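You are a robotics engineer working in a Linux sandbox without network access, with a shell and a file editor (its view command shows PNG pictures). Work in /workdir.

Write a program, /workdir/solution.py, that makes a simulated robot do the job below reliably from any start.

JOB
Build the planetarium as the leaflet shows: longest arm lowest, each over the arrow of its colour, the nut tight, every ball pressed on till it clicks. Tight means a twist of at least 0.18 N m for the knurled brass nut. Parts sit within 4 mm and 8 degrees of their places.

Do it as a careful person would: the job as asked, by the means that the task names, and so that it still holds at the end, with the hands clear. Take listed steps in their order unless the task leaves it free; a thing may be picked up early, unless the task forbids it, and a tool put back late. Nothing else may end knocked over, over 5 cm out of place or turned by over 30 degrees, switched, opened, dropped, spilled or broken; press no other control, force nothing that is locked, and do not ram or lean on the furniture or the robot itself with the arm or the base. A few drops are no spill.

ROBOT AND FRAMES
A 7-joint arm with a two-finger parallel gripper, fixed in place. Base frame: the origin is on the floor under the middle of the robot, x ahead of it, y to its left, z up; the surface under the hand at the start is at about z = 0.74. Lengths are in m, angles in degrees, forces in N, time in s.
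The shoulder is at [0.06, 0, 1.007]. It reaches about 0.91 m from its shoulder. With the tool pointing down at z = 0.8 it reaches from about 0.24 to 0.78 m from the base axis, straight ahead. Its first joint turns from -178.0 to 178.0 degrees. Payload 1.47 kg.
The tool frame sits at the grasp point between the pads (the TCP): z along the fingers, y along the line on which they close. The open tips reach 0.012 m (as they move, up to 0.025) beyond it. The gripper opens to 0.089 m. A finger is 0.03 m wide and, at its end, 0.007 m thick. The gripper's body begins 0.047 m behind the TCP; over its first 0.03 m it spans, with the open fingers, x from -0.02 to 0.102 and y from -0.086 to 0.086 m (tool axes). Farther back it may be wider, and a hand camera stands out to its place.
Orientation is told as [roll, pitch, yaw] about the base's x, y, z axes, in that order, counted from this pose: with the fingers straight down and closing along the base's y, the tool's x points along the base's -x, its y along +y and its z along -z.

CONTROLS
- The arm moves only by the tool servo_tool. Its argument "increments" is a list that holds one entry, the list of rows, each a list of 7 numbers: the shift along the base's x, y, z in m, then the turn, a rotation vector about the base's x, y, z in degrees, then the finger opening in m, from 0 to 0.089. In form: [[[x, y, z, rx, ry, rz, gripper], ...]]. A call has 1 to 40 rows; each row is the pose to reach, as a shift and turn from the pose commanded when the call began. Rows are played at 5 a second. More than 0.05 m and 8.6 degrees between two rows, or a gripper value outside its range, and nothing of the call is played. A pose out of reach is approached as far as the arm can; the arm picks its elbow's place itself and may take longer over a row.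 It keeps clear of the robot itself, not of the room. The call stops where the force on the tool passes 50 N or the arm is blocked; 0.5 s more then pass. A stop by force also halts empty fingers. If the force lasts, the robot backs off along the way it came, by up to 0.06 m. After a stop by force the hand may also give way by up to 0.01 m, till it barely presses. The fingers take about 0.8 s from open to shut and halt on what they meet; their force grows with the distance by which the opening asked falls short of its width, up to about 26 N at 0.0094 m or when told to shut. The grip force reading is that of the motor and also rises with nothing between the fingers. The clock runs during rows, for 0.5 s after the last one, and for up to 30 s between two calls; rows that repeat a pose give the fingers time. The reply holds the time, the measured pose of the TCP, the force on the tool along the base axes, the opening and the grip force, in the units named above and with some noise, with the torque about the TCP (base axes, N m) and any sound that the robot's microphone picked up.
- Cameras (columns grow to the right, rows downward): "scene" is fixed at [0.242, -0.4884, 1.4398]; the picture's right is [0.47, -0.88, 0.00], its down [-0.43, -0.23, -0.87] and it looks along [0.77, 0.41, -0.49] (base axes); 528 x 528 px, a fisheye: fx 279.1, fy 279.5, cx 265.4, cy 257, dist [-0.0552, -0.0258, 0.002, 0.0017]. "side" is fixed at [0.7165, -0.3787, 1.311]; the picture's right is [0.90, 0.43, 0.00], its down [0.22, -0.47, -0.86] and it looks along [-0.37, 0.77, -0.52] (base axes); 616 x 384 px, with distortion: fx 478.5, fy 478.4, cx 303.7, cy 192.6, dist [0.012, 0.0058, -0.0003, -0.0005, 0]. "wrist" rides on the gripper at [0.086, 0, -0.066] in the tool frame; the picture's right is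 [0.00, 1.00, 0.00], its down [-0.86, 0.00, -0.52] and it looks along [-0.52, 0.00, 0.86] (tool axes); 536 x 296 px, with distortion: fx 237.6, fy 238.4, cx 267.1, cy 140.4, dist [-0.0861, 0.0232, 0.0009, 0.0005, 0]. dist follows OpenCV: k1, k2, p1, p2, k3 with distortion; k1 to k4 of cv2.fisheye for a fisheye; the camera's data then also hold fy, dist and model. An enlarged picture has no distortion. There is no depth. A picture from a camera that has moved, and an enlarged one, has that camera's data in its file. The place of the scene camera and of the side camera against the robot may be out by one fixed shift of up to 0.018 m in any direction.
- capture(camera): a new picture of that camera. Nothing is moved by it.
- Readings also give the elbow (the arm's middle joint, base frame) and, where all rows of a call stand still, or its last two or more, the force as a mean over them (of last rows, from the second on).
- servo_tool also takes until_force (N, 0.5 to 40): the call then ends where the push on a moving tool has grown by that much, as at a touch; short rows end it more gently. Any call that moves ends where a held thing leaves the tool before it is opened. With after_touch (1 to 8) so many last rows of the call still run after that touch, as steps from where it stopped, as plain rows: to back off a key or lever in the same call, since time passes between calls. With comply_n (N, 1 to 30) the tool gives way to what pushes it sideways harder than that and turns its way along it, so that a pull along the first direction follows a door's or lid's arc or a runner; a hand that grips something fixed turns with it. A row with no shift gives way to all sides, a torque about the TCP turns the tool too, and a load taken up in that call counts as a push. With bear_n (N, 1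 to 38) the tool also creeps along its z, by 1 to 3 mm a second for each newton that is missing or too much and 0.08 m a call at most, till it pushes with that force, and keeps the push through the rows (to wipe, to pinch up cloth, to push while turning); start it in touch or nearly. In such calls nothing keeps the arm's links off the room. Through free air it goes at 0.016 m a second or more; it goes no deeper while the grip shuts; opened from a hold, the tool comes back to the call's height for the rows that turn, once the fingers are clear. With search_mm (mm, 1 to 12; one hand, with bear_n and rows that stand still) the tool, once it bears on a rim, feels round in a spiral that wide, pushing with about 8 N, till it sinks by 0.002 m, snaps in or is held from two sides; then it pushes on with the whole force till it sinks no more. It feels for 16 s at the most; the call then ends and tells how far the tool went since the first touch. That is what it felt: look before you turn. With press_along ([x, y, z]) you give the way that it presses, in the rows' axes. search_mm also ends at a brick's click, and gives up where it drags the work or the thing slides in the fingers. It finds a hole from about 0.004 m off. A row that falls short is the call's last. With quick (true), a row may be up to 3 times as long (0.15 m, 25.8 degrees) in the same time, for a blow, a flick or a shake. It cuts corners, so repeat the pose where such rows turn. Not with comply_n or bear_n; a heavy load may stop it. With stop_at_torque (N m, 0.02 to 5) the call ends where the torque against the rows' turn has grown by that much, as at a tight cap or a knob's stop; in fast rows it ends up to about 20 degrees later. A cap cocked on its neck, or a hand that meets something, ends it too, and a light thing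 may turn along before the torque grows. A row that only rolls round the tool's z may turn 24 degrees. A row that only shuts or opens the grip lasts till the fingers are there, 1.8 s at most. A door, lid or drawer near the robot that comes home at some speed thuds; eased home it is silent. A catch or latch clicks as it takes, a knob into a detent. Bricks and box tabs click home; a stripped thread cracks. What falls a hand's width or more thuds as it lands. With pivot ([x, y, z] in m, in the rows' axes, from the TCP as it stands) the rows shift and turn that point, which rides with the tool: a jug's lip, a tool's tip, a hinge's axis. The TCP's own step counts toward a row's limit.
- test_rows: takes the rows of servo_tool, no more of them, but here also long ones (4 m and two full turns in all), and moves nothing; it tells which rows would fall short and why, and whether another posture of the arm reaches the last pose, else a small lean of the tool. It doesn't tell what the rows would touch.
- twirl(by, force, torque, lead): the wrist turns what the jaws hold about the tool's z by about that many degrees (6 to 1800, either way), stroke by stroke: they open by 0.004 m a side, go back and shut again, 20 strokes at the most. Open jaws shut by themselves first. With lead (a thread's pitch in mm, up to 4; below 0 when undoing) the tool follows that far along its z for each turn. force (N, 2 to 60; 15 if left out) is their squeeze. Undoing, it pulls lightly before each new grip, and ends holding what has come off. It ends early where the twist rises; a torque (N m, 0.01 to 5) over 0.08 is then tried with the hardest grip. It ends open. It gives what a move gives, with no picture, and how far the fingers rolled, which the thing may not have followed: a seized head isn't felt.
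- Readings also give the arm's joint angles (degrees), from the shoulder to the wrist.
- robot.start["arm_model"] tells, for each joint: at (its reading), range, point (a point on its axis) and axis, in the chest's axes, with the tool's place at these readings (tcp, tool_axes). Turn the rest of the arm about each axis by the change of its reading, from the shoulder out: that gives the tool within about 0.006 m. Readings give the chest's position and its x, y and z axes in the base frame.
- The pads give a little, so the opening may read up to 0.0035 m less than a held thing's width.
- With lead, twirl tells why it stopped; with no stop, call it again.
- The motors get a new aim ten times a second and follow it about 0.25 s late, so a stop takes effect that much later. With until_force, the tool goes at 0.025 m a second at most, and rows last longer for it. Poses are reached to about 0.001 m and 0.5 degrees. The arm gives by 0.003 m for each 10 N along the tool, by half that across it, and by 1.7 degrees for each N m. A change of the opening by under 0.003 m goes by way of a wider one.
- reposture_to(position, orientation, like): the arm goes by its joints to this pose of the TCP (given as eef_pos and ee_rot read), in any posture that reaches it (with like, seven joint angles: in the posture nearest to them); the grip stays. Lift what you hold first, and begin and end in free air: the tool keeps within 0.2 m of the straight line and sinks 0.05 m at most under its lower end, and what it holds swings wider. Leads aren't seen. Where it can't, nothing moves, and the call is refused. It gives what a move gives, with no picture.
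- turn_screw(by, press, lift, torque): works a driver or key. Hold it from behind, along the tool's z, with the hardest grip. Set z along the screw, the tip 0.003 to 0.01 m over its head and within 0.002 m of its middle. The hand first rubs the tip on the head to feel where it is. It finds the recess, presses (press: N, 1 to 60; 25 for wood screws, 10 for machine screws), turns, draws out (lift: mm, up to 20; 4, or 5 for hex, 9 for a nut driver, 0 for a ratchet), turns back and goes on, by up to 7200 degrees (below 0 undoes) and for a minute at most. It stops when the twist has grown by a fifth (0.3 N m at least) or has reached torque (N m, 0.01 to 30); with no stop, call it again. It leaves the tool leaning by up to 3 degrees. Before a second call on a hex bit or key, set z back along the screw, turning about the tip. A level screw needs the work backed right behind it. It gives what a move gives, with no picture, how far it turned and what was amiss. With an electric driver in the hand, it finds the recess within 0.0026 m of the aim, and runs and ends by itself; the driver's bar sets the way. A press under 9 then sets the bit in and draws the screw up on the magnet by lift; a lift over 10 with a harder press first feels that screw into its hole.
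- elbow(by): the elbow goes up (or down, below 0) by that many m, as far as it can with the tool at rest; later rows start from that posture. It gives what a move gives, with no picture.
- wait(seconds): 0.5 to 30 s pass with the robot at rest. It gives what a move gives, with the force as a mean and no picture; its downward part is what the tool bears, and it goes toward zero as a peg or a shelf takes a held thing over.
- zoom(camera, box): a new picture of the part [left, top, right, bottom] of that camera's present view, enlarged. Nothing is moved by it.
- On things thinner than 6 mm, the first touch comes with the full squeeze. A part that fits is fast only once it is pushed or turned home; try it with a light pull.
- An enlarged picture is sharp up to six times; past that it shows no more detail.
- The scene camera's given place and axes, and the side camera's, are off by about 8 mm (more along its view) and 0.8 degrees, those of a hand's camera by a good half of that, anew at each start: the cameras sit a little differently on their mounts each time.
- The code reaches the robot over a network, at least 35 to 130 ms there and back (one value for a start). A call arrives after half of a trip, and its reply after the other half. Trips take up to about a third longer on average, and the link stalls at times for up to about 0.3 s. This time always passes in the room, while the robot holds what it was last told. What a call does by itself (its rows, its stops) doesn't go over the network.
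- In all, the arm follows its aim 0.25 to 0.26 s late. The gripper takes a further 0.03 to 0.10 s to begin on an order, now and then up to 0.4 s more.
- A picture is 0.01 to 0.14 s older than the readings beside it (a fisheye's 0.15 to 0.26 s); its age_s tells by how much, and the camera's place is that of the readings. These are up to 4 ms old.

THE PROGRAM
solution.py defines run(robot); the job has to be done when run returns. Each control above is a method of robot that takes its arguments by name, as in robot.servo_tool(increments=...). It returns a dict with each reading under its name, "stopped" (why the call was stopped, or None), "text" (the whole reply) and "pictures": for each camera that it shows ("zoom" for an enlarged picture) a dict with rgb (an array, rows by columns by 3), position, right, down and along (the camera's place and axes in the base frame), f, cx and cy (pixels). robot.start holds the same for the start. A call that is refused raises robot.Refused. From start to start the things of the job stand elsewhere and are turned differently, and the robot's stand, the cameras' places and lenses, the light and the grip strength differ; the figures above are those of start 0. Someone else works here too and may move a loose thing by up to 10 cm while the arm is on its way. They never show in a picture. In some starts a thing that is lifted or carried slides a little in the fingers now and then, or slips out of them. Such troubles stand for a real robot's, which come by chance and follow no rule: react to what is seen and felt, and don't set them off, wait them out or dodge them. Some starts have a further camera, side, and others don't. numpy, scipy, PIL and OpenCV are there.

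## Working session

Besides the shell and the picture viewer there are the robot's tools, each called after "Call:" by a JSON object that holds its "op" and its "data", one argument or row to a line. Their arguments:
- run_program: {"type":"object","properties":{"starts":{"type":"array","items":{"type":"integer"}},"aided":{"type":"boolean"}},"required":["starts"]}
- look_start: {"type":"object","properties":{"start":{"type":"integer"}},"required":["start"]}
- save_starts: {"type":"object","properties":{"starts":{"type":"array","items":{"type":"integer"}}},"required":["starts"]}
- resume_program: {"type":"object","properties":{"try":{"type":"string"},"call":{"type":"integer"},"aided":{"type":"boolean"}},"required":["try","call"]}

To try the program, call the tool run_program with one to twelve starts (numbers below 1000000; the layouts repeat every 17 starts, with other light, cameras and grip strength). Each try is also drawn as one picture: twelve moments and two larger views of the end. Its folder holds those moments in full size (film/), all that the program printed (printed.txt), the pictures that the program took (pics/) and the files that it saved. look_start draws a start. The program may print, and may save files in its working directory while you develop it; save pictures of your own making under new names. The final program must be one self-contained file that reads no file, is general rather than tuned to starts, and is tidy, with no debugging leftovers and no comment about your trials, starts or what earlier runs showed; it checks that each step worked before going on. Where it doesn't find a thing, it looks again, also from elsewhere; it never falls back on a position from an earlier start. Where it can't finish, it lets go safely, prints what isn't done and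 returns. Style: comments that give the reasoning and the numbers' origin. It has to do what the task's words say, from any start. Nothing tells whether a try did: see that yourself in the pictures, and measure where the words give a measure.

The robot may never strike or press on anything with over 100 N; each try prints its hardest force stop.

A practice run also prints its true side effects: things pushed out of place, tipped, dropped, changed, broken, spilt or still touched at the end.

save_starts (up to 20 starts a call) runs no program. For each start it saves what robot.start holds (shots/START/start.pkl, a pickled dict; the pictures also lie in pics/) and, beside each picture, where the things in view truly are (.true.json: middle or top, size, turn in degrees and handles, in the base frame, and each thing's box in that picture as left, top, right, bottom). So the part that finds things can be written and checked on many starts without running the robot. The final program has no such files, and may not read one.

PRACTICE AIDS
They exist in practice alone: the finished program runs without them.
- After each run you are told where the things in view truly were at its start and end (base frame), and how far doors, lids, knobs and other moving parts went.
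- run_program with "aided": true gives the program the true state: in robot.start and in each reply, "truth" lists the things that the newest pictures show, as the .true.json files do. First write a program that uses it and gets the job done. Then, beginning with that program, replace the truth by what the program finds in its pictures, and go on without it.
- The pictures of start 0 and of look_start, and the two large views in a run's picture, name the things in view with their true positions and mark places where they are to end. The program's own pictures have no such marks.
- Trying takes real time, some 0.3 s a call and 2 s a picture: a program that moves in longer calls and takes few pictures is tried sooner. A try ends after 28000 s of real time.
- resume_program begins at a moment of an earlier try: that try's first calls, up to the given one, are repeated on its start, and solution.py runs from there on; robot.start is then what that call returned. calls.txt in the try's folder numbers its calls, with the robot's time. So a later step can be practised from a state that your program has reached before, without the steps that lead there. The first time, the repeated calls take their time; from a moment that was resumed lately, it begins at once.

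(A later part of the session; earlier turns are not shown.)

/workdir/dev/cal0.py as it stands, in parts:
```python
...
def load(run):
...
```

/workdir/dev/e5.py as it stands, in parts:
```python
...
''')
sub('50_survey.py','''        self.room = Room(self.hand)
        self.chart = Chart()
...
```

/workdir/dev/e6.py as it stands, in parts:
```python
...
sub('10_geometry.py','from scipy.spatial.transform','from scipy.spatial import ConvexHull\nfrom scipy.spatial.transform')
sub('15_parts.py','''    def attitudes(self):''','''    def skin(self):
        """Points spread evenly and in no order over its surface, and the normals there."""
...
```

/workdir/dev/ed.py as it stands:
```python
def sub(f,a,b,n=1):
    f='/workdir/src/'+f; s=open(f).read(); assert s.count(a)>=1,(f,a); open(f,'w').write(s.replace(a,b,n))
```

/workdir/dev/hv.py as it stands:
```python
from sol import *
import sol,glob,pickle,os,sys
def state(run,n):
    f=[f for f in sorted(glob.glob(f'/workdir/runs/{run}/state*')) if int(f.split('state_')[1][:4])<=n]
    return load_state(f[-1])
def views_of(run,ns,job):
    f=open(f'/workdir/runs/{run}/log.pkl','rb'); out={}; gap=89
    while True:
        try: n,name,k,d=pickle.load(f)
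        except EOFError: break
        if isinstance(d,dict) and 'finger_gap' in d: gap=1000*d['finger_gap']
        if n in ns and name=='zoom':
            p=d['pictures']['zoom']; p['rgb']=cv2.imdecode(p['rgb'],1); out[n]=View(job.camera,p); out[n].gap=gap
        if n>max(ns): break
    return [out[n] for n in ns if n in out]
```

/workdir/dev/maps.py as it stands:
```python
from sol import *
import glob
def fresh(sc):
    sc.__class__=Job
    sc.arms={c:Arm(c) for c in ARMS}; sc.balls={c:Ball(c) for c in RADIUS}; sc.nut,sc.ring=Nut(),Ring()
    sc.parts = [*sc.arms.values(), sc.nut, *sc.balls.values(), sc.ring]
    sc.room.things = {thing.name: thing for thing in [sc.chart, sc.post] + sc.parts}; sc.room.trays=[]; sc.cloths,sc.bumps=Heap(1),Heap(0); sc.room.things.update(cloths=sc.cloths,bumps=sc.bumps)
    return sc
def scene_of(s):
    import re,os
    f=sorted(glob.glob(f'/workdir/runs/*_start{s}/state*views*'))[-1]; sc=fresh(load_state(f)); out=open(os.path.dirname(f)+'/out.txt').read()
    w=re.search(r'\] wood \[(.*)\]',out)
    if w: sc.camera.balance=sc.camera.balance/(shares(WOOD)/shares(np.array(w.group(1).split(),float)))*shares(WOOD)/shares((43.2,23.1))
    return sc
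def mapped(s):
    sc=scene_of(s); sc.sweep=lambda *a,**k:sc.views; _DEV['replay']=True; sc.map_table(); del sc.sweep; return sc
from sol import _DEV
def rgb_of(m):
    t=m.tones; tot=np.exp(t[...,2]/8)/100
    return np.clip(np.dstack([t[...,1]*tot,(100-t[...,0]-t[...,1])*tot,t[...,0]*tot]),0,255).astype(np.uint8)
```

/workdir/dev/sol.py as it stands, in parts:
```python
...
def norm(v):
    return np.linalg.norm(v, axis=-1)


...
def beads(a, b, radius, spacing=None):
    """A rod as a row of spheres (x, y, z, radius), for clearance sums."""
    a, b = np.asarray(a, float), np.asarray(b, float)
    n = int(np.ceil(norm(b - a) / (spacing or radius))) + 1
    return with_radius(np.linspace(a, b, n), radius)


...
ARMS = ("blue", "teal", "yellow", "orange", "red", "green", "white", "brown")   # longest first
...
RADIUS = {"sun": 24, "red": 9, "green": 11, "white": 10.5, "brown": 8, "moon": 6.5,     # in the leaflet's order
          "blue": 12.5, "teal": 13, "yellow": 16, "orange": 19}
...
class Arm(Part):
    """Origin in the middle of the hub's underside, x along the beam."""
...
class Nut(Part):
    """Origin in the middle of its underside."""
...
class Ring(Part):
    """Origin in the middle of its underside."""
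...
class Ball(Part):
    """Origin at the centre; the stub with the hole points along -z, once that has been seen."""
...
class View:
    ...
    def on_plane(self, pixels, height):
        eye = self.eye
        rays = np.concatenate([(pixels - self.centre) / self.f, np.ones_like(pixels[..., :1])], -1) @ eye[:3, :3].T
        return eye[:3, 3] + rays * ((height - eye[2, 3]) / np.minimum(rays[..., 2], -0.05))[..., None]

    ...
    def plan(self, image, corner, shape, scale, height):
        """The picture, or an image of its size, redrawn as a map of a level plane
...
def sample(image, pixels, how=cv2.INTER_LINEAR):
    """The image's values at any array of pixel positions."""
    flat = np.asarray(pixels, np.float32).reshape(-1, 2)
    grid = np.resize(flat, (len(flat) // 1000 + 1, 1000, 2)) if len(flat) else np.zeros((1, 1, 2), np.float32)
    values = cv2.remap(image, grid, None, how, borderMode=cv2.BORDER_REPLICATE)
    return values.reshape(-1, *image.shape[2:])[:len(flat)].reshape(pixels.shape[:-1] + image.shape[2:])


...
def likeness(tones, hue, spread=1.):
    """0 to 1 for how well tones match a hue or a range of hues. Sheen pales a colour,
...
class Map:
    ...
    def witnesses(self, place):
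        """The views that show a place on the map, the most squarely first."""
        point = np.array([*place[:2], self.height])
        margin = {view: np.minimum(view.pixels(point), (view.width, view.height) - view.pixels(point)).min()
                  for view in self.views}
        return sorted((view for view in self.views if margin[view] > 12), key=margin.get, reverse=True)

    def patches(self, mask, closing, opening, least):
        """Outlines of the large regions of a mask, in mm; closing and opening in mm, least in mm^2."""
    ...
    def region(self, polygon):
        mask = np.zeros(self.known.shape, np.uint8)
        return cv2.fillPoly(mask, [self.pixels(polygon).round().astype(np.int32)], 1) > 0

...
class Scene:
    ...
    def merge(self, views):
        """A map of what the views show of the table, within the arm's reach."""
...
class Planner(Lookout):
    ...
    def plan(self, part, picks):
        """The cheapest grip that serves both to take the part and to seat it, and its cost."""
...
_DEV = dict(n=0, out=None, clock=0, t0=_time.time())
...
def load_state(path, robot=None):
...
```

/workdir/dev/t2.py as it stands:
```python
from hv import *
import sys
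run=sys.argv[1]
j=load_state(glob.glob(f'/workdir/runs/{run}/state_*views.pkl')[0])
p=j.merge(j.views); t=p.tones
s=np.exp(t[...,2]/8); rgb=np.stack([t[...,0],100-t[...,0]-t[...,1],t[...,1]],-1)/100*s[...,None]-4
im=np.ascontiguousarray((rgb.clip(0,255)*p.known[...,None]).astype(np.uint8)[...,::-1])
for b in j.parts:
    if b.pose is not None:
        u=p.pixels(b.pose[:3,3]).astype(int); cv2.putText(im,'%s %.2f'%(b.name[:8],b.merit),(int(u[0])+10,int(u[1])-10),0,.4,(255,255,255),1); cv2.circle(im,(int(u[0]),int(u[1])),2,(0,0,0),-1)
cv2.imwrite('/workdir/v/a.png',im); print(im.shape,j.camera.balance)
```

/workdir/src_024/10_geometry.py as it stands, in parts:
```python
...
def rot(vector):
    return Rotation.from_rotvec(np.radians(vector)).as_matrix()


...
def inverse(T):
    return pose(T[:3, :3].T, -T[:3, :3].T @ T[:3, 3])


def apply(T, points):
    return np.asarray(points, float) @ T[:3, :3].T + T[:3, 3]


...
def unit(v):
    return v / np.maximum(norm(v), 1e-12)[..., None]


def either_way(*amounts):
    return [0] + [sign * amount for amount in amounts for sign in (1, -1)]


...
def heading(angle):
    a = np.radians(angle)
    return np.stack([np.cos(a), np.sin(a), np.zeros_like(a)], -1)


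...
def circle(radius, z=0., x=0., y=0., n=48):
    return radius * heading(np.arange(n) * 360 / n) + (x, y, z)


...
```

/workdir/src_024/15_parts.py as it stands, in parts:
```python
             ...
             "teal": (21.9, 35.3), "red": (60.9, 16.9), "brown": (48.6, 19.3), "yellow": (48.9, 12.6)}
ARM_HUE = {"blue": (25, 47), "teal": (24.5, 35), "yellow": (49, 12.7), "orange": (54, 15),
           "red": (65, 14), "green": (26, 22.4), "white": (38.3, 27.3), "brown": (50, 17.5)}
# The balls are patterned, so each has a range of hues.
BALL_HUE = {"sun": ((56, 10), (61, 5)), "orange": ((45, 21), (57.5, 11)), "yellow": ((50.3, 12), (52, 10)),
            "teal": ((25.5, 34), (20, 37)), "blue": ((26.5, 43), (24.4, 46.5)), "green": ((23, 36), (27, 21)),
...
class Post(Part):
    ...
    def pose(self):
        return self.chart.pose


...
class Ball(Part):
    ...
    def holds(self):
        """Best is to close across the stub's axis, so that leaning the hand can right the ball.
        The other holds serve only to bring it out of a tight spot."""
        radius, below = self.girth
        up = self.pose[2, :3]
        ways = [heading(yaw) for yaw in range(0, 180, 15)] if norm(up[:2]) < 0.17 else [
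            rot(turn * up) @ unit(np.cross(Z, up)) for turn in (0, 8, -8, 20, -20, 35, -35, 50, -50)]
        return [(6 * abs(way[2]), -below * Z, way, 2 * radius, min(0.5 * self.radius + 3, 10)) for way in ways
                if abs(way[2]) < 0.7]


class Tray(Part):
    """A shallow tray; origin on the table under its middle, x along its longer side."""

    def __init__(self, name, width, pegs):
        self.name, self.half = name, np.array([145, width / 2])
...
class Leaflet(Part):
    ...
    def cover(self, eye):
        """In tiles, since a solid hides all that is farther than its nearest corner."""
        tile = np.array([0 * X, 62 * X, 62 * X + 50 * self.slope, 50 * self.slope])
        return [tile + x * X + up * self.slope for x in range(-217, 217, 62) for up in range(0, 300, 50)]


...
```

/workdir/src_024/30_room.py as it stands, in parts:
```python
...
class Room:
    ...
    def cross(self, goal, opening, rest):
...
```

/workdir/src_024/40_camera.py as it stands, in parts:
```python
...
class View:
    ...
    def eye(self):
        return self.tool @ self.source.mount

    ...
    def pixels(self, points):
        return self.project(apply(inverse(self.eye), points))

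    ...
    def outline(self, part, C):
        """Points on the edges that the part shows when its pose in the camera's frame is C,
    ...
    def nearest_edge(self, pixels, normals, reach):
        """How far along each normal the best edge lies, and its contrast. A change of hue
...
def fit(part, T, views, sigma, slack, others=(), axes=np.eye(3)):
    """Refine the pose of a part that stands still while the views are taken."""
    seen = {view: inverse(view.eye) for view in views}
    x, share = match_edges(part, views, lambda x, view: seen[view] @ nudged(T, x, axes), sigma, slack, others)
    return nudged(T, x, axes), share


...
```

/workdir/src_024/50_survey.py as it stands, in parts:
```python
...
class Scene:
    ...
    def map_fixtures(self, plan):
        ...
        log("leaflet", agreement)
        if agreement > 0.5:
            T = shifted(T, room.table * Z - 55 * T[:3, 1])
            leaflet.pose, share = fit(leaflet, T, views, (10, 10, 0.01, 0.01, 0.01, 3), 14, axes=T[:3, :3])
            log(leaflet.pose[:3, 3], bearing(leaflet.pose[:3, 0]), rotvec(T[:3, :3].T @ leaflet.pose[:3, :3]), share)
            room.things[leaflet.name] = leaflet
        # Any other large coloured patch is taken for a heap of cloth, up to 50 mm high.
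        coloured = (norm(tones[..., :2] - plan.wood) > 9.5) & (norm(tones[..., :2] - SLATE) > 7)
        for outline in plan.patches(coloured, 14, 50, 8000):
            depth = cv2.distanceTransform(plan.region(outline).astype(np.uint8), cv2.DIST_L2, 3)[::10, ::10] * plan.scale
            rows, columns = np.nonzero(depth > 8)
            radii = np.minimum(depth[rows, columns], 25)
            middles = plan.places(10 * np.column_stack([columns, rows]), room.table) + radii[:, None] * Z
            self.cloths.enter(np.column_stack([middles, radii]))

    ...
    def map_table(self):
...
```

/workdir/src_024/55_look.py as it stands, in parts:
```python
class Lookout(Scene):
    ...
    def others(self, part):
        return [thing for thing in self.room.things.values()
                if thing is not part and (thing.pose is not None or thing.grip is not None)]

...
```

View /workdir/v/a.png

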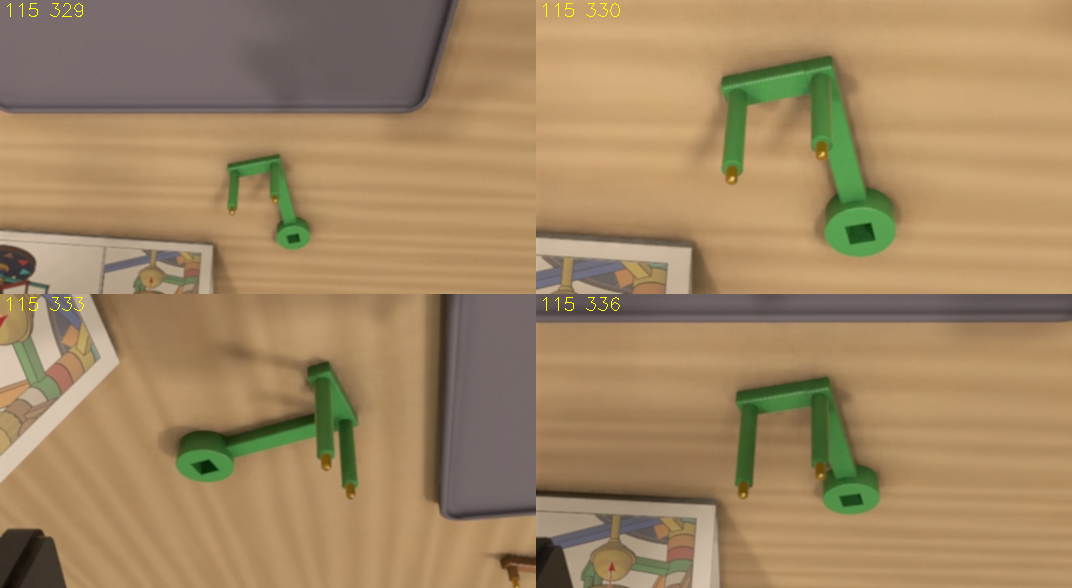

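```bash
cd /workdir/dev; cat > t5.py <<'EOF'
from hv import *
j=state('024_start115',325)
a=j.arms['green']
vs=views_of('024_start115',[330,333,336],j)
ims=[]
for v in vs:
    T,share=fit(a,a.pose,[v],(3,3,.7,.2,.2,2),2.5,j.others(a)); print(T[:3,3],share, v.eye[:3,3], v.f)
    p,n=v.outline(a,inverse(v.eye)@T); px=v.pixels(apply(T,p))
    off,c=v.nearest_edge(px,n,3)
    im=cv2.resize(v.rgb[...,::-1],None,None,3,3,cv2.INTER_CUBIC)
    for q,o,k in zip(px,off,c):
        cv2.circle(im,tuple(int(x) for x in (q+.5)*3),2,(255,255,255) if abs(o)<1.25 and k>.9 else (0,0,255),-1)
    lo=((px.min(0)-12)*3).astype(int).clip(0); ims.append(cv2.copyMakeBorder(im,0,700,0,700,0)[lo[1]:lo[1]+660,lo[0]:lo[0]+620])
cv2.imwrite('/workdir/v/a.png',np.hstack(ims))
print(fit(a,a.pose,vs,(3,3,.7,.2,.2,2),2.5,j.others(a)))
print(fit(a,a.pose,vs,(3,3,3,4,4,2),2.5,j.others(a)))
EOF
python3 t5.py
```

```text
[782.04 511.75 739.85] 0.6292834890965732 [ 517.06  492.13 1001.28] 928.0
[781.44 512.2  739.69] 0.8458646616541353 [698.9  289.02 909.1 ] 588.4
[781.86 511.58 739.98] 0.6456692913385826 [525.92 492.74 908.47] 617.1
(array([[ -0.98,   0.22,  -0.  , 781.89],
       [ -0.22,  -0.98,  -0.  , 511.69],
       [ -0.  ,  -0.  ,   1.  , 739.96],
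       [  0.  ,   0.  ,   0.  ,   1.  ]]), np.float64(0.6389548693586699))
(array([[ -0.98,   0.22,  -0.  , 781.97],
       [ -0.22,  -0.98,  -0.  , 511.68],
       [ -0.  ,  -0.  ,   1.  , 740.04],
       [  0.  ,   0.  ,   0.  ,   1.  ]]), np.float64(0.6694510739856802))
```

View /workdir/v/a.png

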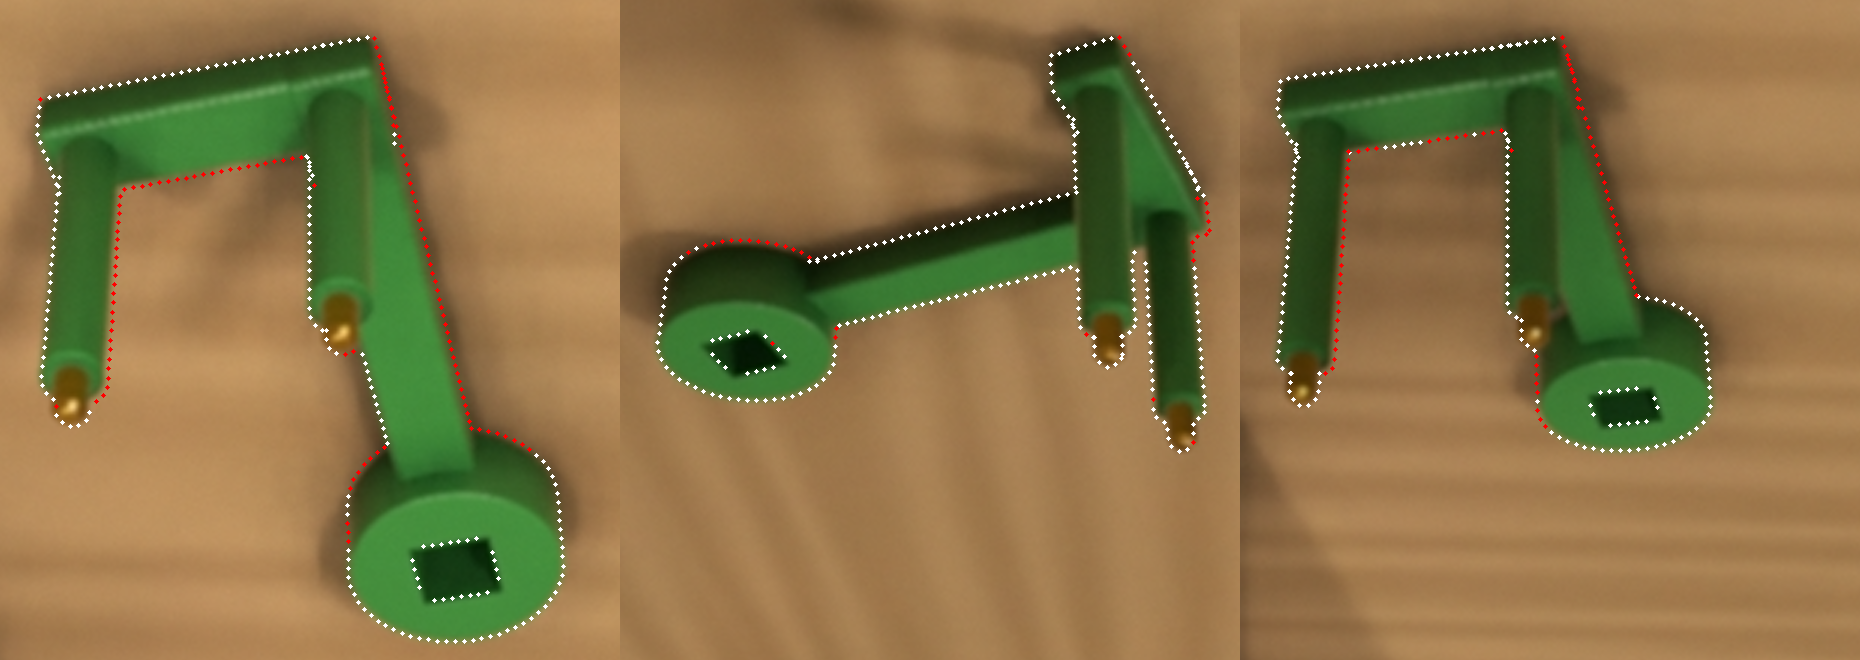

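```bash
cd /workdir; grep -n "class Trouble" -A4 src/*.py; cd dev; cat > e1.py <<'EOF'
from ed import sub
# 121: the chart and the trays are no cloths
sub('50_survey.py','''        for outline in plan.patches(coloured, 14, 50, 8000):''','''        for outline in [apply(self.chart.pose, circle(105))] + [apply(tray.pose, tray.marks[0]) for tray in room.trays]:
            coloured &= ~plan.region(outline)
        for outline in plan.patches(coloured, 14, 50, 8000):''')
# 113: hues
sub('15_parts.py','''ARM_HUE = {"blue": (25, 47), "teal": (24.5, 35), "yellow": (49, 12.7), "orange": (54, 15),
           "red": (65, 14), "green": (26, 22.4), "white": (38.3, 27.3), "brown": (50, 17.5)}
# The balls are patterned, so each has a range of hues.
''','''# Two hues span a range: blue pales in sheen, white in glare, and the balls are patterned.
ARM_HUE = {"blue": ((23, 49.5), (28, 43)), "teal": (24.5, 35), "yellow": (49, 12.7), "orange": (54, 15),
           "red": (65, 14), "green": (26, 22.4), "white": ((36.5, 29.3), (39.3, 26.4)), "brown": (50, 17.5)}
''')
sub('15_parts.py','''        tile = np.array([0 * X, 62 * X, 62 * X + 50 * self.slope, 50 * self.slope])
        return [tile + x * X + up * self.slope for x in range(-217, 217, 62) for up in range(0, 300, 50)]''',
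'''        tile = np.array([0 * X, 66 * X, 66 * X + 50 * self.slope, 50 * self.slope])
        return [tile + x * X + up * self.slope for x in range(-231, 231, 66) for up in range(0, 300, 50)]''')
EOF
python3 e1.py; cd ..; python3 build.py offline; cat > dev/t_s2.py <<'EOF'
# survey regression against the places where parts were first confirmed closely
from hv import *
from maps import fresh
from sol import _DEV
import re
from multiprocessing import Pool
def one(f):
    run=f.split('/')[3]; L=open(f'/workdir/runs/{run}/out.txt').read()
    sol.log=lambda *a:None
    old=load_state(f); was={p.name:(p.pose,p.merit) for p in old.parts}
    sc=fresh(old); sc.sweep=lambda *a,**k:sc.views; _DEV['replay']=True; sc.map_table()
    bad=[]
    for p in sc.parts:
        m=[x for x in re.findall(r'confirm %s ([\d.]+) \[([^\]]*)\]'%p.name,L) if float(x[0])>.7]
        T,mo=was[p.name]
        if not m:
            if p.pose is None or p.merit<.5 or T is None or norm((T-p.pose)[:3,3])>6: bad.append('?%s %s %.2f'%(p.name,None if p.pose is None else p.pose[:2,3].round(),p.merit))
            continue
        pl=np.array(m[0][1].split(),float)
        okold=T is not None and norm((T[:3,3]-pl)[:2])<10
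        if p.pose is None: bad.append('%s MISSING%s'%(p.name,' NEW' if okold else ''))
        elif norm((p.pose[:3,3]-pl)[:2])>10: bad.append('%s off %.0f m %.2f%s'%(p.name,norm((p.pose[:3,3]-pl)[:2]),p.merit,' NEW' if okold else ''))
        elif p.merit<.45: bad.append('%s weak %.2f (%.2f)'%(p.name,p.merit,mo))
    near=(norm(sc.cloths.beads[:,:2]-sc.chart.pose[:2,3])).min() if len(sc.cloths.beads) else -1
    return '%s cloth %.0f %s'%(run,near,bad)
pats=sys.argv[1:] or ['02[34]_*']
for r in Pool(2).imap(one,[f for p in pats for f in sorted(glob.glob(f'/workdir/runs/{p}/state_*views.pkl'))]): print(r,flush=True)
EOF
cd dev; time python3 t_s2.py
```

```text
src/10_geometry.py:12:class Trouble(Exception):
src/10_geometry.py-13-    """A step did not work out; the message says which."""
src/10_geometry.py-14-
src/10_geometry.py-15-
src/10_geometry.py-16-# ------------------------------------------------------------------ geometry
023_start100 cloth 486 []
023_start101 cloth 510 ['moon off 604 m 0.53']
023_start102 cloth 496 ['white planet weak 0.41 (0.40)']
023_start103 cloth 536 ['?orange planet [809.  43.] 0.36']
023_start104 cloth 433 []
023_start105 cloth 528 ['orange planet weak 0.30 (0.30)']
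023_start106 cloth 515 []
023_start107 cloth 504 ['orange planet weak 0.39 (0.39)']
023_start108 cloth 543 ['?white planet [696. 132.] 0.85', '?moon [565. 220.] 0.49', '?blue planet [662.  73.] 0.97', '?teal planet [593.  71.] 0.94', '?yellow planet [565.  -8.] 0.40', '?orange planet [810. 252.] 0.37', '?ring [752. 109.] 0.88']
023_start109 cloth 493 ['white planet weak 0.42 (0.42)', 'moon off 424 m 0.45', 'orange planet weak 0.27 (0.28)']
023_start110 cloth 527 []
023_start111 cloth 551 []
024_start103 cloth 534 ['orange planet weak 0.38 (0.38)']
024_start108 cloth 543 ['yellow planet weak 0.32 (0.32)', 'orange planet weak 0.36 (0.36)']
024_start112 cloth 498 ['white planet off 542 m 0.30']
024_start113 cloth 496 ['?white planet [ 333. -130.] 0.44', '?moon [ 391. -443.] 0.52', '?orange planet [ 316. -553.] 0.41']
024_start114 cloth 513 ['orange planet weak 0.41 (0.41)']
024_start115 cloth 476 ['?orange planet [ 351. -248.] 0.41']
024_start116 cloth 556 ['brown arm off 948 m 0.21 NEW', 'orange planet weak 0.36 (0.36)']
024_start117 cloth 485 []
024_start118 cloth 508 ['yellow planet weak 0.32 (0.32)']
024_start119 cloth 498 []
024_start120 cloth 535 ['yellow planet weak 0.42 (0.42)', 'orange planet weak 0.36 (0.36)']
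024_start121 cloth 482 ['?orange planet [ 459. -433.] 0.42']
real	4m7.563s
user	7m50.655s
sys	0m4.011s
```

```bash
cd /workdir/dev; grep -n "brown arm" ../runs/024_start116/out.txt | head -8; grep -n -A1 "leaflet" ../runs/024_start116/out.txt | head; python3 t2.py 024_start116
```

```text
25:[76 70s]    cand brown arm [ 935.56 -168.79  740.61] 0.41 0.2 0.73
26:[76 70s]    cand brown arm [483.17 459.36 740.61] 0.79 0.18 0.67
78:[76 70s]    cand brown arm [ 935.56 -168.79  740.61] 0.41 0.2 0.73
79:[76 70s]    cand brown arm [219.12 452.35 746.21] 0.76 0.17 0.59
80:[76 70s]    cand brown arm [ 919.63 -190.1   740.37] 0.33 0.16 0.69
85:[76 70s] found brown arm [219.12 452.35 746.21] -134.11 0.37
86:[76 70s] lead brown arm 0.21 [ 935.56 -168.79  740.61]
97:[80 97s] fenced brown arm 56.24 False
13:[76 70s] leaflet 0.84
14-[76 70s] [562.69 484.98 740.5 ] -45.08 [ 0.   -0.   -0.08] 0.86
(1035, 1122, 3) [1.1  1.01 0.91]
```

View /workdir/v/a.png

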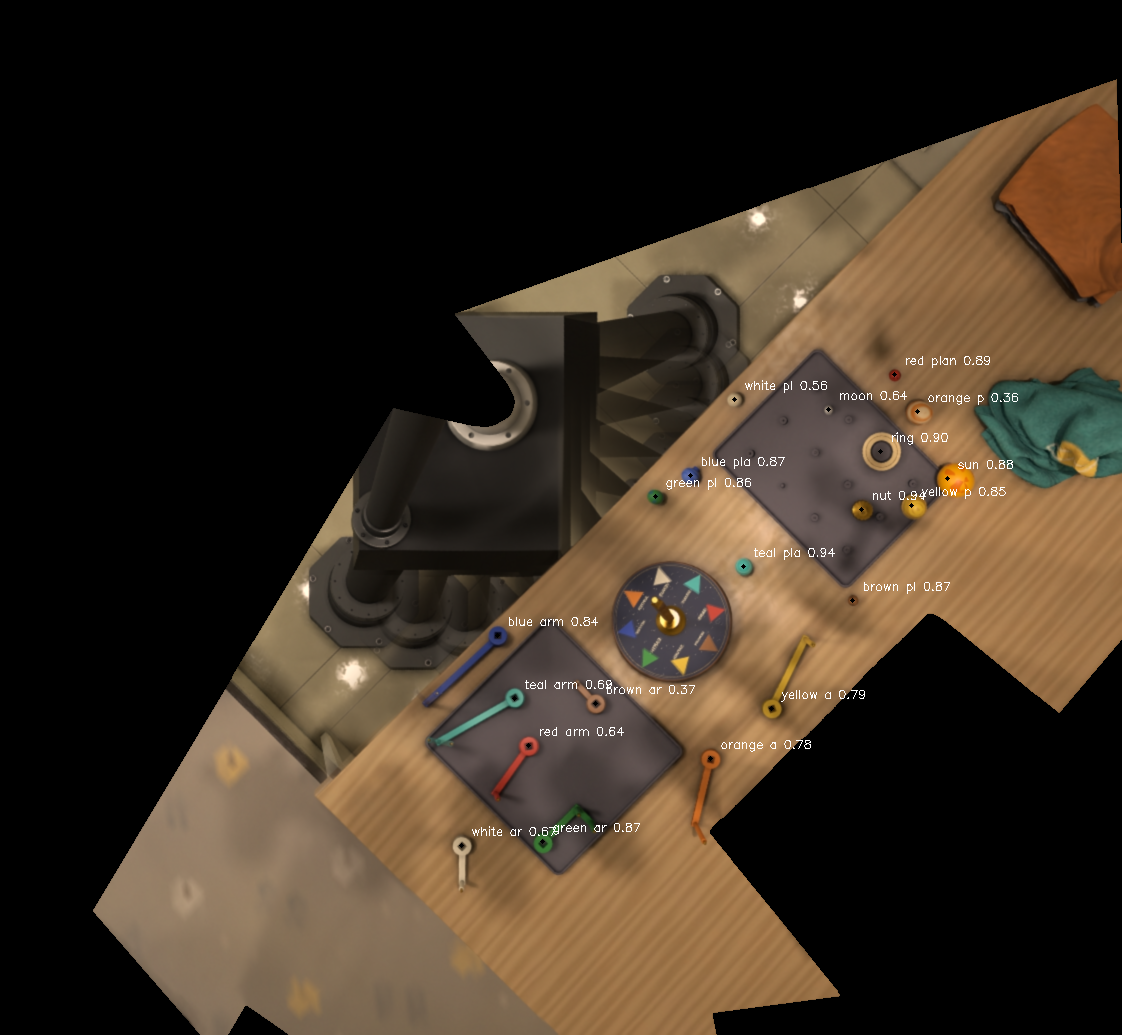

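```bash
cd /workdir/dev; cat > t6.py <<'EOF'
from hv import *
import re,pickle
from multiprocessing import Pool
def one(f):
    run=f.split('/')[3]; j=load_state(f); L=open(f'/workdir/runs/{run}/out.txt').read()
    sol.log=lambda *a:None
    p=j.merge(j.views); out={}
    for b in j.parts:
        name=b.name
        m=[x for x in re.findall(r'confirm %s ([\d.]+) \[([^\]]*)\]'%name,L) if float(x[0])>.7]
        if not m or b.pose is None: continue
        pl=np.array(m[0][1].split(),float)
        if norm((b.pose[:3,3]-pl)[:2])>10: continue
        w=p.witnesses(pl)
        if not w: continue
        v=w[0]; pl=v.on_plane(v.pixels(pl+b.top[1]*Z),p.height)
        pts=pl+(circle(10,n=16) if 'arm' in name else circle(22,n=16) if name=='ring' else np.vstack([circle(r*b.top[0],n=8) for r in (.3,.6,.75)]))
        out[name]=(run,sample(p.tones,p.pixels(pts)),b.merit)
    return out
R=Pool(2).map(one,sorted(glob.glob('/workdir/runs/02[234]_*/state_*views.pkl')))
pickle.dump(R,open('/tmp/hues.pkl','wb'))
EOF
python3 t6.py; cat > t7.py <<'EOF'
from sol import *
import pickle
R=pickle.load(open('/tmp/hues.pkl','rb'))
parts=[Arm(c) for c in ARMS]+[Nut(),Ring()]+[Ball(c) for c in RADIUS]
for b in parts:
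    E=[r[b.name] for r in R if b.name in r]
    md=np.array([np.median(e[1],0) for e in E]); lk=np.array([likeness(e[1],b.hue,1.1).mean() for e in E]); o=np.argsort(lk)
    print('%-14s'%b.name,b.hue,'med',np.median(md,0)[:2].round(1),'lk',np.round(np.percentile(lk,[0,10,50]),2),'worst',[(tuple(md[i,:2].round(1).tolist()),round(float(lk[i]),2),round(float(E[i][2]),2)) for i in o[:4]])
EOF
python3 t7.py
```

```text
blue arm       ((23, 49.5), (28, 43)) med [25.3 46.8] lk [0.85 0.92 0.99] worst [((21.100000381469727, 52.29999923706055), 0.85, 0.79), ((29.600000381469727, 40.900001525878906), 0.89, 0.54), ((29.200000762939453, 41.5), 0.91, 0.58), ((29.5, 41.0), 0.92, 0.62)]
teal arm       (24.5, 35) med [24.5 35.6] lk [0.62 0.75 0.9 ] worst [((20.299999237060547, 37.20000076293945), 0.62, 0.8), ((20.600000381469727, 36.900001525878906), 0.66, 0.81), ((27.799999237060547, 32.900001525878906), 0.71, 0.7), ((21.200000762939453, 36.900001525878906), 0.76, 0.85)]
yellow arm     (49, 12.7) med [49.5 11.9] lk [0.53 0.75 0.94] worst [((45.400001525878906, 17.5), 0.53, 0.65), ((46.20000076293945, 16.899999618530273), 0.62, 0.69), ((46.599998474121094, 16.299999237060547), 0.73, 0.79), ((46.900001525878906, 15.899999618530273), 0.76, 0.82)]
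orange arm     (54, 15) med [54.7 14.5] lk [0.49 0.59 0.78] worst [((49.099998474121094, 19.600000381469727), 0.49, 0.56), ((58.29999923706055, 10.600000381469727), 0.54, 0.71), ((58.400001525878906, 11.100000381469727), 0.59, 0.75), ((49.29999923706055, 19.100000381469727), 0.59, 0.6)]
red arm        (65, 14) med [65.8 13.9] lk [0.22 0.43 0.93] worst [((54.099998474121094, 20.899999618530273), 0.22, 0.44), ((56.099998474121094, 19.700000762939453), 0.36, 0.62), ((56.400001525878906, 19.700000762939453), 0.4, 0.64), ((57.400001525878906, 19.0), 0.45, 0.65)]
green arm      (26, 22.4) med [26.  22.6] lk [0.69 0.95 0.98] worst [((28.0, 21.100000381469727), 0.69, 0.71), ((26.799999237060547, 21.399999618530273), 0.87, 0.79), ((25.100000381469727, 22.799999237060547), 0.94, 0.81), ((27.0, 23.200000762939453), 0.95, 0.79)]
white arm      ((36.5, 29.3), (39.3, 26.4)) med [38.3 27.7] lk [0.7  0.99 0.99] worst [((40.400001525878906, 25.399999618530273), 0.7, 0.53), ((38.20000076293945, 28.0), 0.98, 0.77), ((38.400001525878906, 27.700000762939453), 0.99, 0.77), ((38.20000076293945, 27.799999237060547), 0.99, 0.75)]
brown arm      (50, 17.5) med [50.  17.9] lk [0.24 0.59 0.9 ] worst [((44.400001525878906, 23.600000381469727), 0.24, 0.37), ((46.20000076293945, 22.100000381469727), 0.44, 0.49), ((47.0, 21.100000381469727), 0.58, 0.63), ((47.099998474121094, 21.200000762939453), 0.61, 0.64)]
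nut            ((51.3, 12), (55, 7.6)) med [52.4 11. ] lk [0.58 0.61 0.82] worst [((53.599998474121094, 10.899999618530273), 0.58, 0.77), ((50.79999923706055, 12.600000381469727), 0.59, 0.8), ((51.900001525878906, 11.5), 0.59, 0.77), ((50.099998474121094, 12.899999618530273), 0.63, 0.82)]
ring           (43, 22.5) med [43.  22.5] lk [0.85 0.94 0.96] worst [((41.900001525878906, 23.799999237060547), 0.85, 0.82), ((42.29999923706055, 23.399999618530273), 0.92, 0.85), ((43.900001525878906, 21.700000762939453), 0.94, 0.9), ((42.400001525878906, 23.200000762939453), 0.94, 0.88)]
sun            ((56, 10), (61, 5)) med [59.6  4. ] lk [0.75 0.76 0.82] worst [((59.599998474121094, 2.5999999046325684), 0.75, 0.87), ((59.20000076293945, 3.0), 0.75, 0.78), ((56.79999923706055, 6.400000095367432), 0.75, 0.85), ((60.0, 3.200000047683716), 0.76, 0.88)]
red planet     ((61, 16.5), (67.5, 12.2)) med [64.9 14.3] lk [0.97 0.97 0.98] worst [((65.80000305175781, 14.0), 0.97, 0.83), ((64.0, 14.399999618530273), 0.97, 0.97), ((65.5999984741211, 14.0), 0.97, 0.81), ((64.0, 15.100000381469727), 0.97, 0.85)]
green planet   ((23, 36), (27, 21)) med [25.5 26.7] lk [0.84 0.88 0.92] worst [((26.700000762939453, 26.700000762939453), 0.84, 0.67), ((25.0, 28.600000381469727), 0.84, 0.63), ((25.200000762939453, 27.600000381469727), 0.87, 0.87), ((26.5, 26.200000762939453), 0.9, 0.86)]
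white planet   ((39.3, 26.5), (41, 24.5)) med [39.8 25.9] lk [0.85 0.96 0.99] worst [((38.400001525878906, 27.600000381469727), 0.85, 0.62), ((38.79999923706055, 27.0), 0.95, 0.73), ((40.20000076293945, 25.700000762939453), 0.96, 0.64), ((39.20000076293945, 26.600000381469727), 0.98, 0.78)]
brown planet   ((48.8, 19.2), (52, 16)) med [50.4 17.8] lk [0.96 0.99 0.99] worst [((49.20000076293945, 19.100000381469727), 0.96, 0.73), ((49.79999923706055, 18.0), 0.98, 0.8), ((52.099998474121094, 16.299999237060547), 0.99, 0.87), ((49.400001525878906, 18.799999237060547), 0.99, 0.92)]
moon           ((37.8, 28.7), (36.5, 30.2)) med [37.1 29.5] lk [0.89 0.93 0.98] worst [((38.400001525878906, 28.299999237060547), 0.89, 0.61), ((37.400001525878906, 29.200000762939453), 0.92, 0.54), ((37.599998474121094, 29.100000381469727), 0.94, 0.52), ((37.900001525878906, 28.600000381469727), 0.94, 0.67)]
blue planet    ((26.5, 43), (24.4, 46.5)) med [24.7 45.9] lk [0.96 0.97 0.99] worst [((24.700000762939453, 46.599998474121094), 0.96, 0.7), ((24.600000381469727, 46.20000076293945), 0.96, 0.79), ((24.399999618530273, 46.0), 0.97, 0.84), ((24.799999237060547, 45.79999923706055), 0.97, 0.76)]
teal planet    ((25.5, 34), (20, 37)) med [22.4 36.3] lk [0.95 0.97 0.98] worst [((23.899999618530273, 34.70000076293945), 0.95, 0.95), ((21.899999618530273, 36.5), 0.97, 0.96), ((21.100000381469727, 37.099998474121094), 0.97, 0.95), ((23.899999618530273, 34.599998474121094), 0.97, 0.94)]
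yellow planet  ((50.3, 12), (52, 10)) med [50.9 10.6] lk [0.93 0.95 0.98] worst [((50.099998474121094, 11.399999618530273), 0.93, 0.74), ((51.29999923706055, 10.600000381469727), 0.95, 0.71), ((50.599998474121094, 10.800000190734863), 0.95, 0.71), ((50.70000076293945, 11.100000381469727), 0.96, 0.32)]
orange planet  ((45, 21), (57.5, 11)) med [45.7 21. ] lk [0.84 0.87 0.91] worst [((45.0, 21.299999237060547), 0.84, 0.48), ((46.099998474121094, 20.700000762939453), 0.84, 0.53), ((44.900001525878906, 21.799999237060547), 0.87, 0.81), ((44.0, 22.5), 0.87, 0.41)]
```

```bash
cd /workdir/dev; cat > e1.py <<'EOF'
from ed import sub
sub('15_parts.py','''# Two hues span a range: blue pales in sheen, white in glare, and the balls are patterned.
ARM_HUE = {"blue": ((23, 49.5), (28, 43)), "teal": (24.5, 35), "yellow": (49, 12.7), "orange": (54, 15),
           "red": (65, 14), "green": (26, 22.4), "white": ((36.5, 29.3), (39.3, 26.4)), "brown": (50, 17.5)}
''','''# Two hues span a range: the flat arms pale in sheen and glare, and the balls are patterned.
ARM_HUE = {"blue": ((23, 49.5), (28, 43)), "teal": ((22, 36.5), (26, 34.2)), "yellow": ((47, 15.7), (50, 11.4)),
           "orange": ((51.5, 17.3), (57, 12)), "red": ((58, 18.5), (67, 13)), "green": (26, 22.4),
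           "white": ((36.5, 29.3), (39.3, 26.4)), "brown": ((47, 21.1), (51, 17))}
''')
EOF
python3 e1.py; cd ..; python3 build.py offline; cd dev; head -12 t_up.py t_h.py t_c.py; ls; time python3 t_s2.py '02[234]_*'
```

```text
==> t_up.py <==
from fake import *
sol.log=lambda *a:None
j=blind(int(sys.argv[1]))
free=np.array([(norm(j.room.spheres()[:,:2]-s[:2])).min() for s in j.spots]); out=norm((j.spots-j.hand.chain.shoulder)[:,:2])
spot=j.spots[(free-abs(out-500)/3).argmax()]; print(spot)
rng=np.random.default_rng(0)
for name in sys.argv[2:]:
    part=j.room.things[name.replace('_',' ')]; keep0=part.pose
    for R in part.attitudes()[1:] or [np.eye(3)]:
        R=rot(rng.uniform(0,360)*Z)@R; part.pose=pose(R,spot+part.height(R)*Z-R@(part.length/2*X)*(1,1,0)); print(name,'tilt %.0f'%tilt_of(part.pose),R[2],end=' ',flush=True)
        t=time.time(); picks=j.picks(part); g=j.any_grip(part,picks)
        if g is None: print('   no grip',len(picks)); continue

==> t_h.py <==
from hv import *
from mont import mont
import re,sys
ims=[]
for run,n in [('023_start100',251),('023_start111',94),('023_start102',272),('023_start107',315),('023_start111',288),('023_start101',0)][:5]:
    f=[f for f in sorted(glob.glob(f'/workdir/runs/{run}/state_*held*')) if int(f.split('state_')[1][:4])<=n][-1]
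    j=load_state(f); part=j.held()
    v=views_of(run,[n],j)[0]
    j.picture=lambda p,v=v:v
    out=[]; sol.log=lambda *a:out.append(a)
    j.measure_grip(part); print(run,out[-1])
    im=v.rgb[...,::-1].copy(); im=cv2.resize(im,None,fx=1.2,fy=1.2,interpolation=cv2.INTER_CUBIC)

==> t_c.py <==
from hv import *
import re,sys
from multiprocessing import Pool
def one(run):
    run='023_start'+run
    L=open(f'/workdir/runs/{run}/out.txt').read().split('\n')
    cs=[]
    for i,l in enumerate(L):
        m=re.match(r'\[(\d+) \d+s\] arm (\w+ arm) ',l)
        if m:
            g=[x for x in L[i-4:i] if '] grip ' in x]
            s=[x for x in L[i+1:i+60] if 'heard: snap' in x]
__pycache__
balls.py
cal0.py
det.py
e1.py
e2.py
e3.py
e4.py
e5.py
e6.py
e7.py
ed.py
fake.py
fen.py
harness.py
hv.py
lg.sh
m.py
maps.py
meas.py
mont.py
pics.py
plan0.py
plan1.py
raw.py
show.py
sol.py
t.py
t1.py
t2.py
t3.py
t4.py
t5.py
t6.py
t7.py
t_b.py
t_c.py
t_h.py
t_m.py
t_r.py
t_s.py
t_s2.py
t_up.py
t_y.py
tail.py
thr.py
truth.py
x0.py
zs.py
022_start36 cloth 482 ['orange planet weak 0.45 (0.45)']
022_start44 cloth 499 ['?white planet [499. 307.] 0.34']
022_start45 cloth 496 ['?white planet [ 321. -559.] 0.32', '?orange planet [ 316. -555.] 0.31']
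022_start49 cloth 485 []
022_start60 cloth 551 []
022_start81 cloth 476 ['?orange planet [ 351. -247.] 0.43']
023_start100 cloth 486 []
023_start101 cloth 510 ['moon off 604 m 0.53']
023_start102 cloth 496 ['white planet weak 0.41 (0.40)']
023_start103 cloth 536 ['?orange planet [809.  43.] 0.36']
023_start104 cloth 433 []
023_start105 cloth 528 ['orange planet weak 0.30 (0.30)']
023_start106 cloth 515 []
023_start107 cloth 504 ['orange planet weak 0.39 (0.39)']
023_start108 cloth 543 ['?white planet [696. 132.] 0.85', '?moon [565. 220.] 0.49', '?blue planet [662.  73.] 0.97', '?teal planet [593.  71.] 0.94', '?yellow planet [565.  -8.] 0.40', '?orange planet [810. 252.] 0.37', '?ring [752. 109.] 0.88']
023_start109 cloth 493 ['white planet weak 0.42 (0.42)', 'moon off 424 m 0.45', 'orange planet weak 0.27 (0.28)']
023_start110 cloth 527 []
023_start111 cloth 551 []
024_start103 cloth 534 ['orange planet weak 0.38 (0.38)']
024_start108 cloth 543 ['yellow planet weak 0.32 (0.32)', 'orange planet weak 0.36 (0.36)']
024_start112 cloth 498 ['white planet off 542 m 0.30']
024_start113 cloth 496 ['?white planet [ 333. -130.] 0.44', '?moon [ 391. -443.] 0.52', '?orange planet [ 316. -553.] 0.41']
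024_start114 cloth 513 ['orange planet weak 0.41 (0.41)']
024_start115 cloth 476 ['?orange planet [ 351. -248.] 0.41']
024_start116 cloth 556 ['orange planet weak 0.36 (0.36)']
024_start117 cloth 485 []
024_start118 cloth 508 ['yellow planet weak 0.32 (0.32)']
024_start119 cloth 498 []
024_start120 cloth 535 ['yellow planet weak 0.42 (0.42)', 'orange planet weak 0.36 (0.36)']
024_start121 cloth 482 ['?orange planet [ 459. -433.] 0.42']
real	3m41.392s
user	7m12.141s
sys	0m2.712s
```

```bash
cd /workdir/dev; cat > e1.py <<'EOF'
from ed import sub
sub('10_geometry.py','''    """A step did not work out; the message says which."""
''','''    """A step did not work out; the message says which."""


class Impasse(Trouble):
    """All the ways round a trouble have been tried."""
''')
sub('15_parts.py','''        ways = [heading(yaw) for yaw in range(0, 180, 15)] if norm(up[:2]) < 0.17 else [
            rot(turn * up) @ unit(np.cross(Z, up)) for turn in (0, 8, -8, 20, -20, 35, -35, 50, -50)]
        return [(6 * abs(way[2]), -below * Z, way, 2 * radius, min(0.5 * self.radius + 3, 10)) for way in ways
                if abs(way[2]) < 0.7]
''','''        ways = [heading(yaw) for yaw in range(0, 180, 15)]
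        if norm(up[:2]) > 0.17:
            across = unit(np.cross(Z, up))
            ways = [rot(turn * up) @ across for turn in either_way(8, 20, 35, 50)]
            ways += [rot(turn * Z) @ across for turn in (25, -25, 45, -45, 65, -65, 90)]
            # The stub must not reach a pad.
            ways = [way for way in ways if self.depth * abs(way @ up) + 5 * norm(np.cross(way, up)) < self.radius]
        return [(6 * abs(way[2]) + 14 * abs(way @ up), -below * Z, way @ self.pose[:3, :3], 2 * radius,
                 min(0.5 * self.radius + 3, 10)) for way in ways if abs(way[2]) < 0.7]
''')
EOF
grep -n "def either_way" -A4 ../src/*.py; sed -n '/def grasps/,/return found/p' ../src/60_grasp.py | head -12
```

```text
../src/10_geometry.py:53:def either_way(*amounts):
../src/10_geometry.py-54-    return [0] + [sign * amount for amount in amounts for sign in (1, -1)]
../src/10_geometry.py-55-
../src/10_geometry.py-56-
../src/10_geometry.py-57-def wrap(angle):
    def grasps(self, part):
        """The ways to take a part as it lies: each of its holds, with either finger
        on either side and the hand leaning one way or the other."""
        found, ball, tipped = [], isinstance(part, Ball), tilt_of(part.pose) > 20
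        overturned = tipped and isinstance(part, Arm)
        for cost, point, closing, width, deep in part.holds():
            closing = part.pose[:3, :3] @ closing
            if abs(closing[2]) > 0.5:
                continue
            # On the riser of an upright arm, the tips stay over the beam.
            floor = part.pose[2, 3] + 7.5 if width == RISER and not overturned else 0
            for y in (closing, -closing):
```

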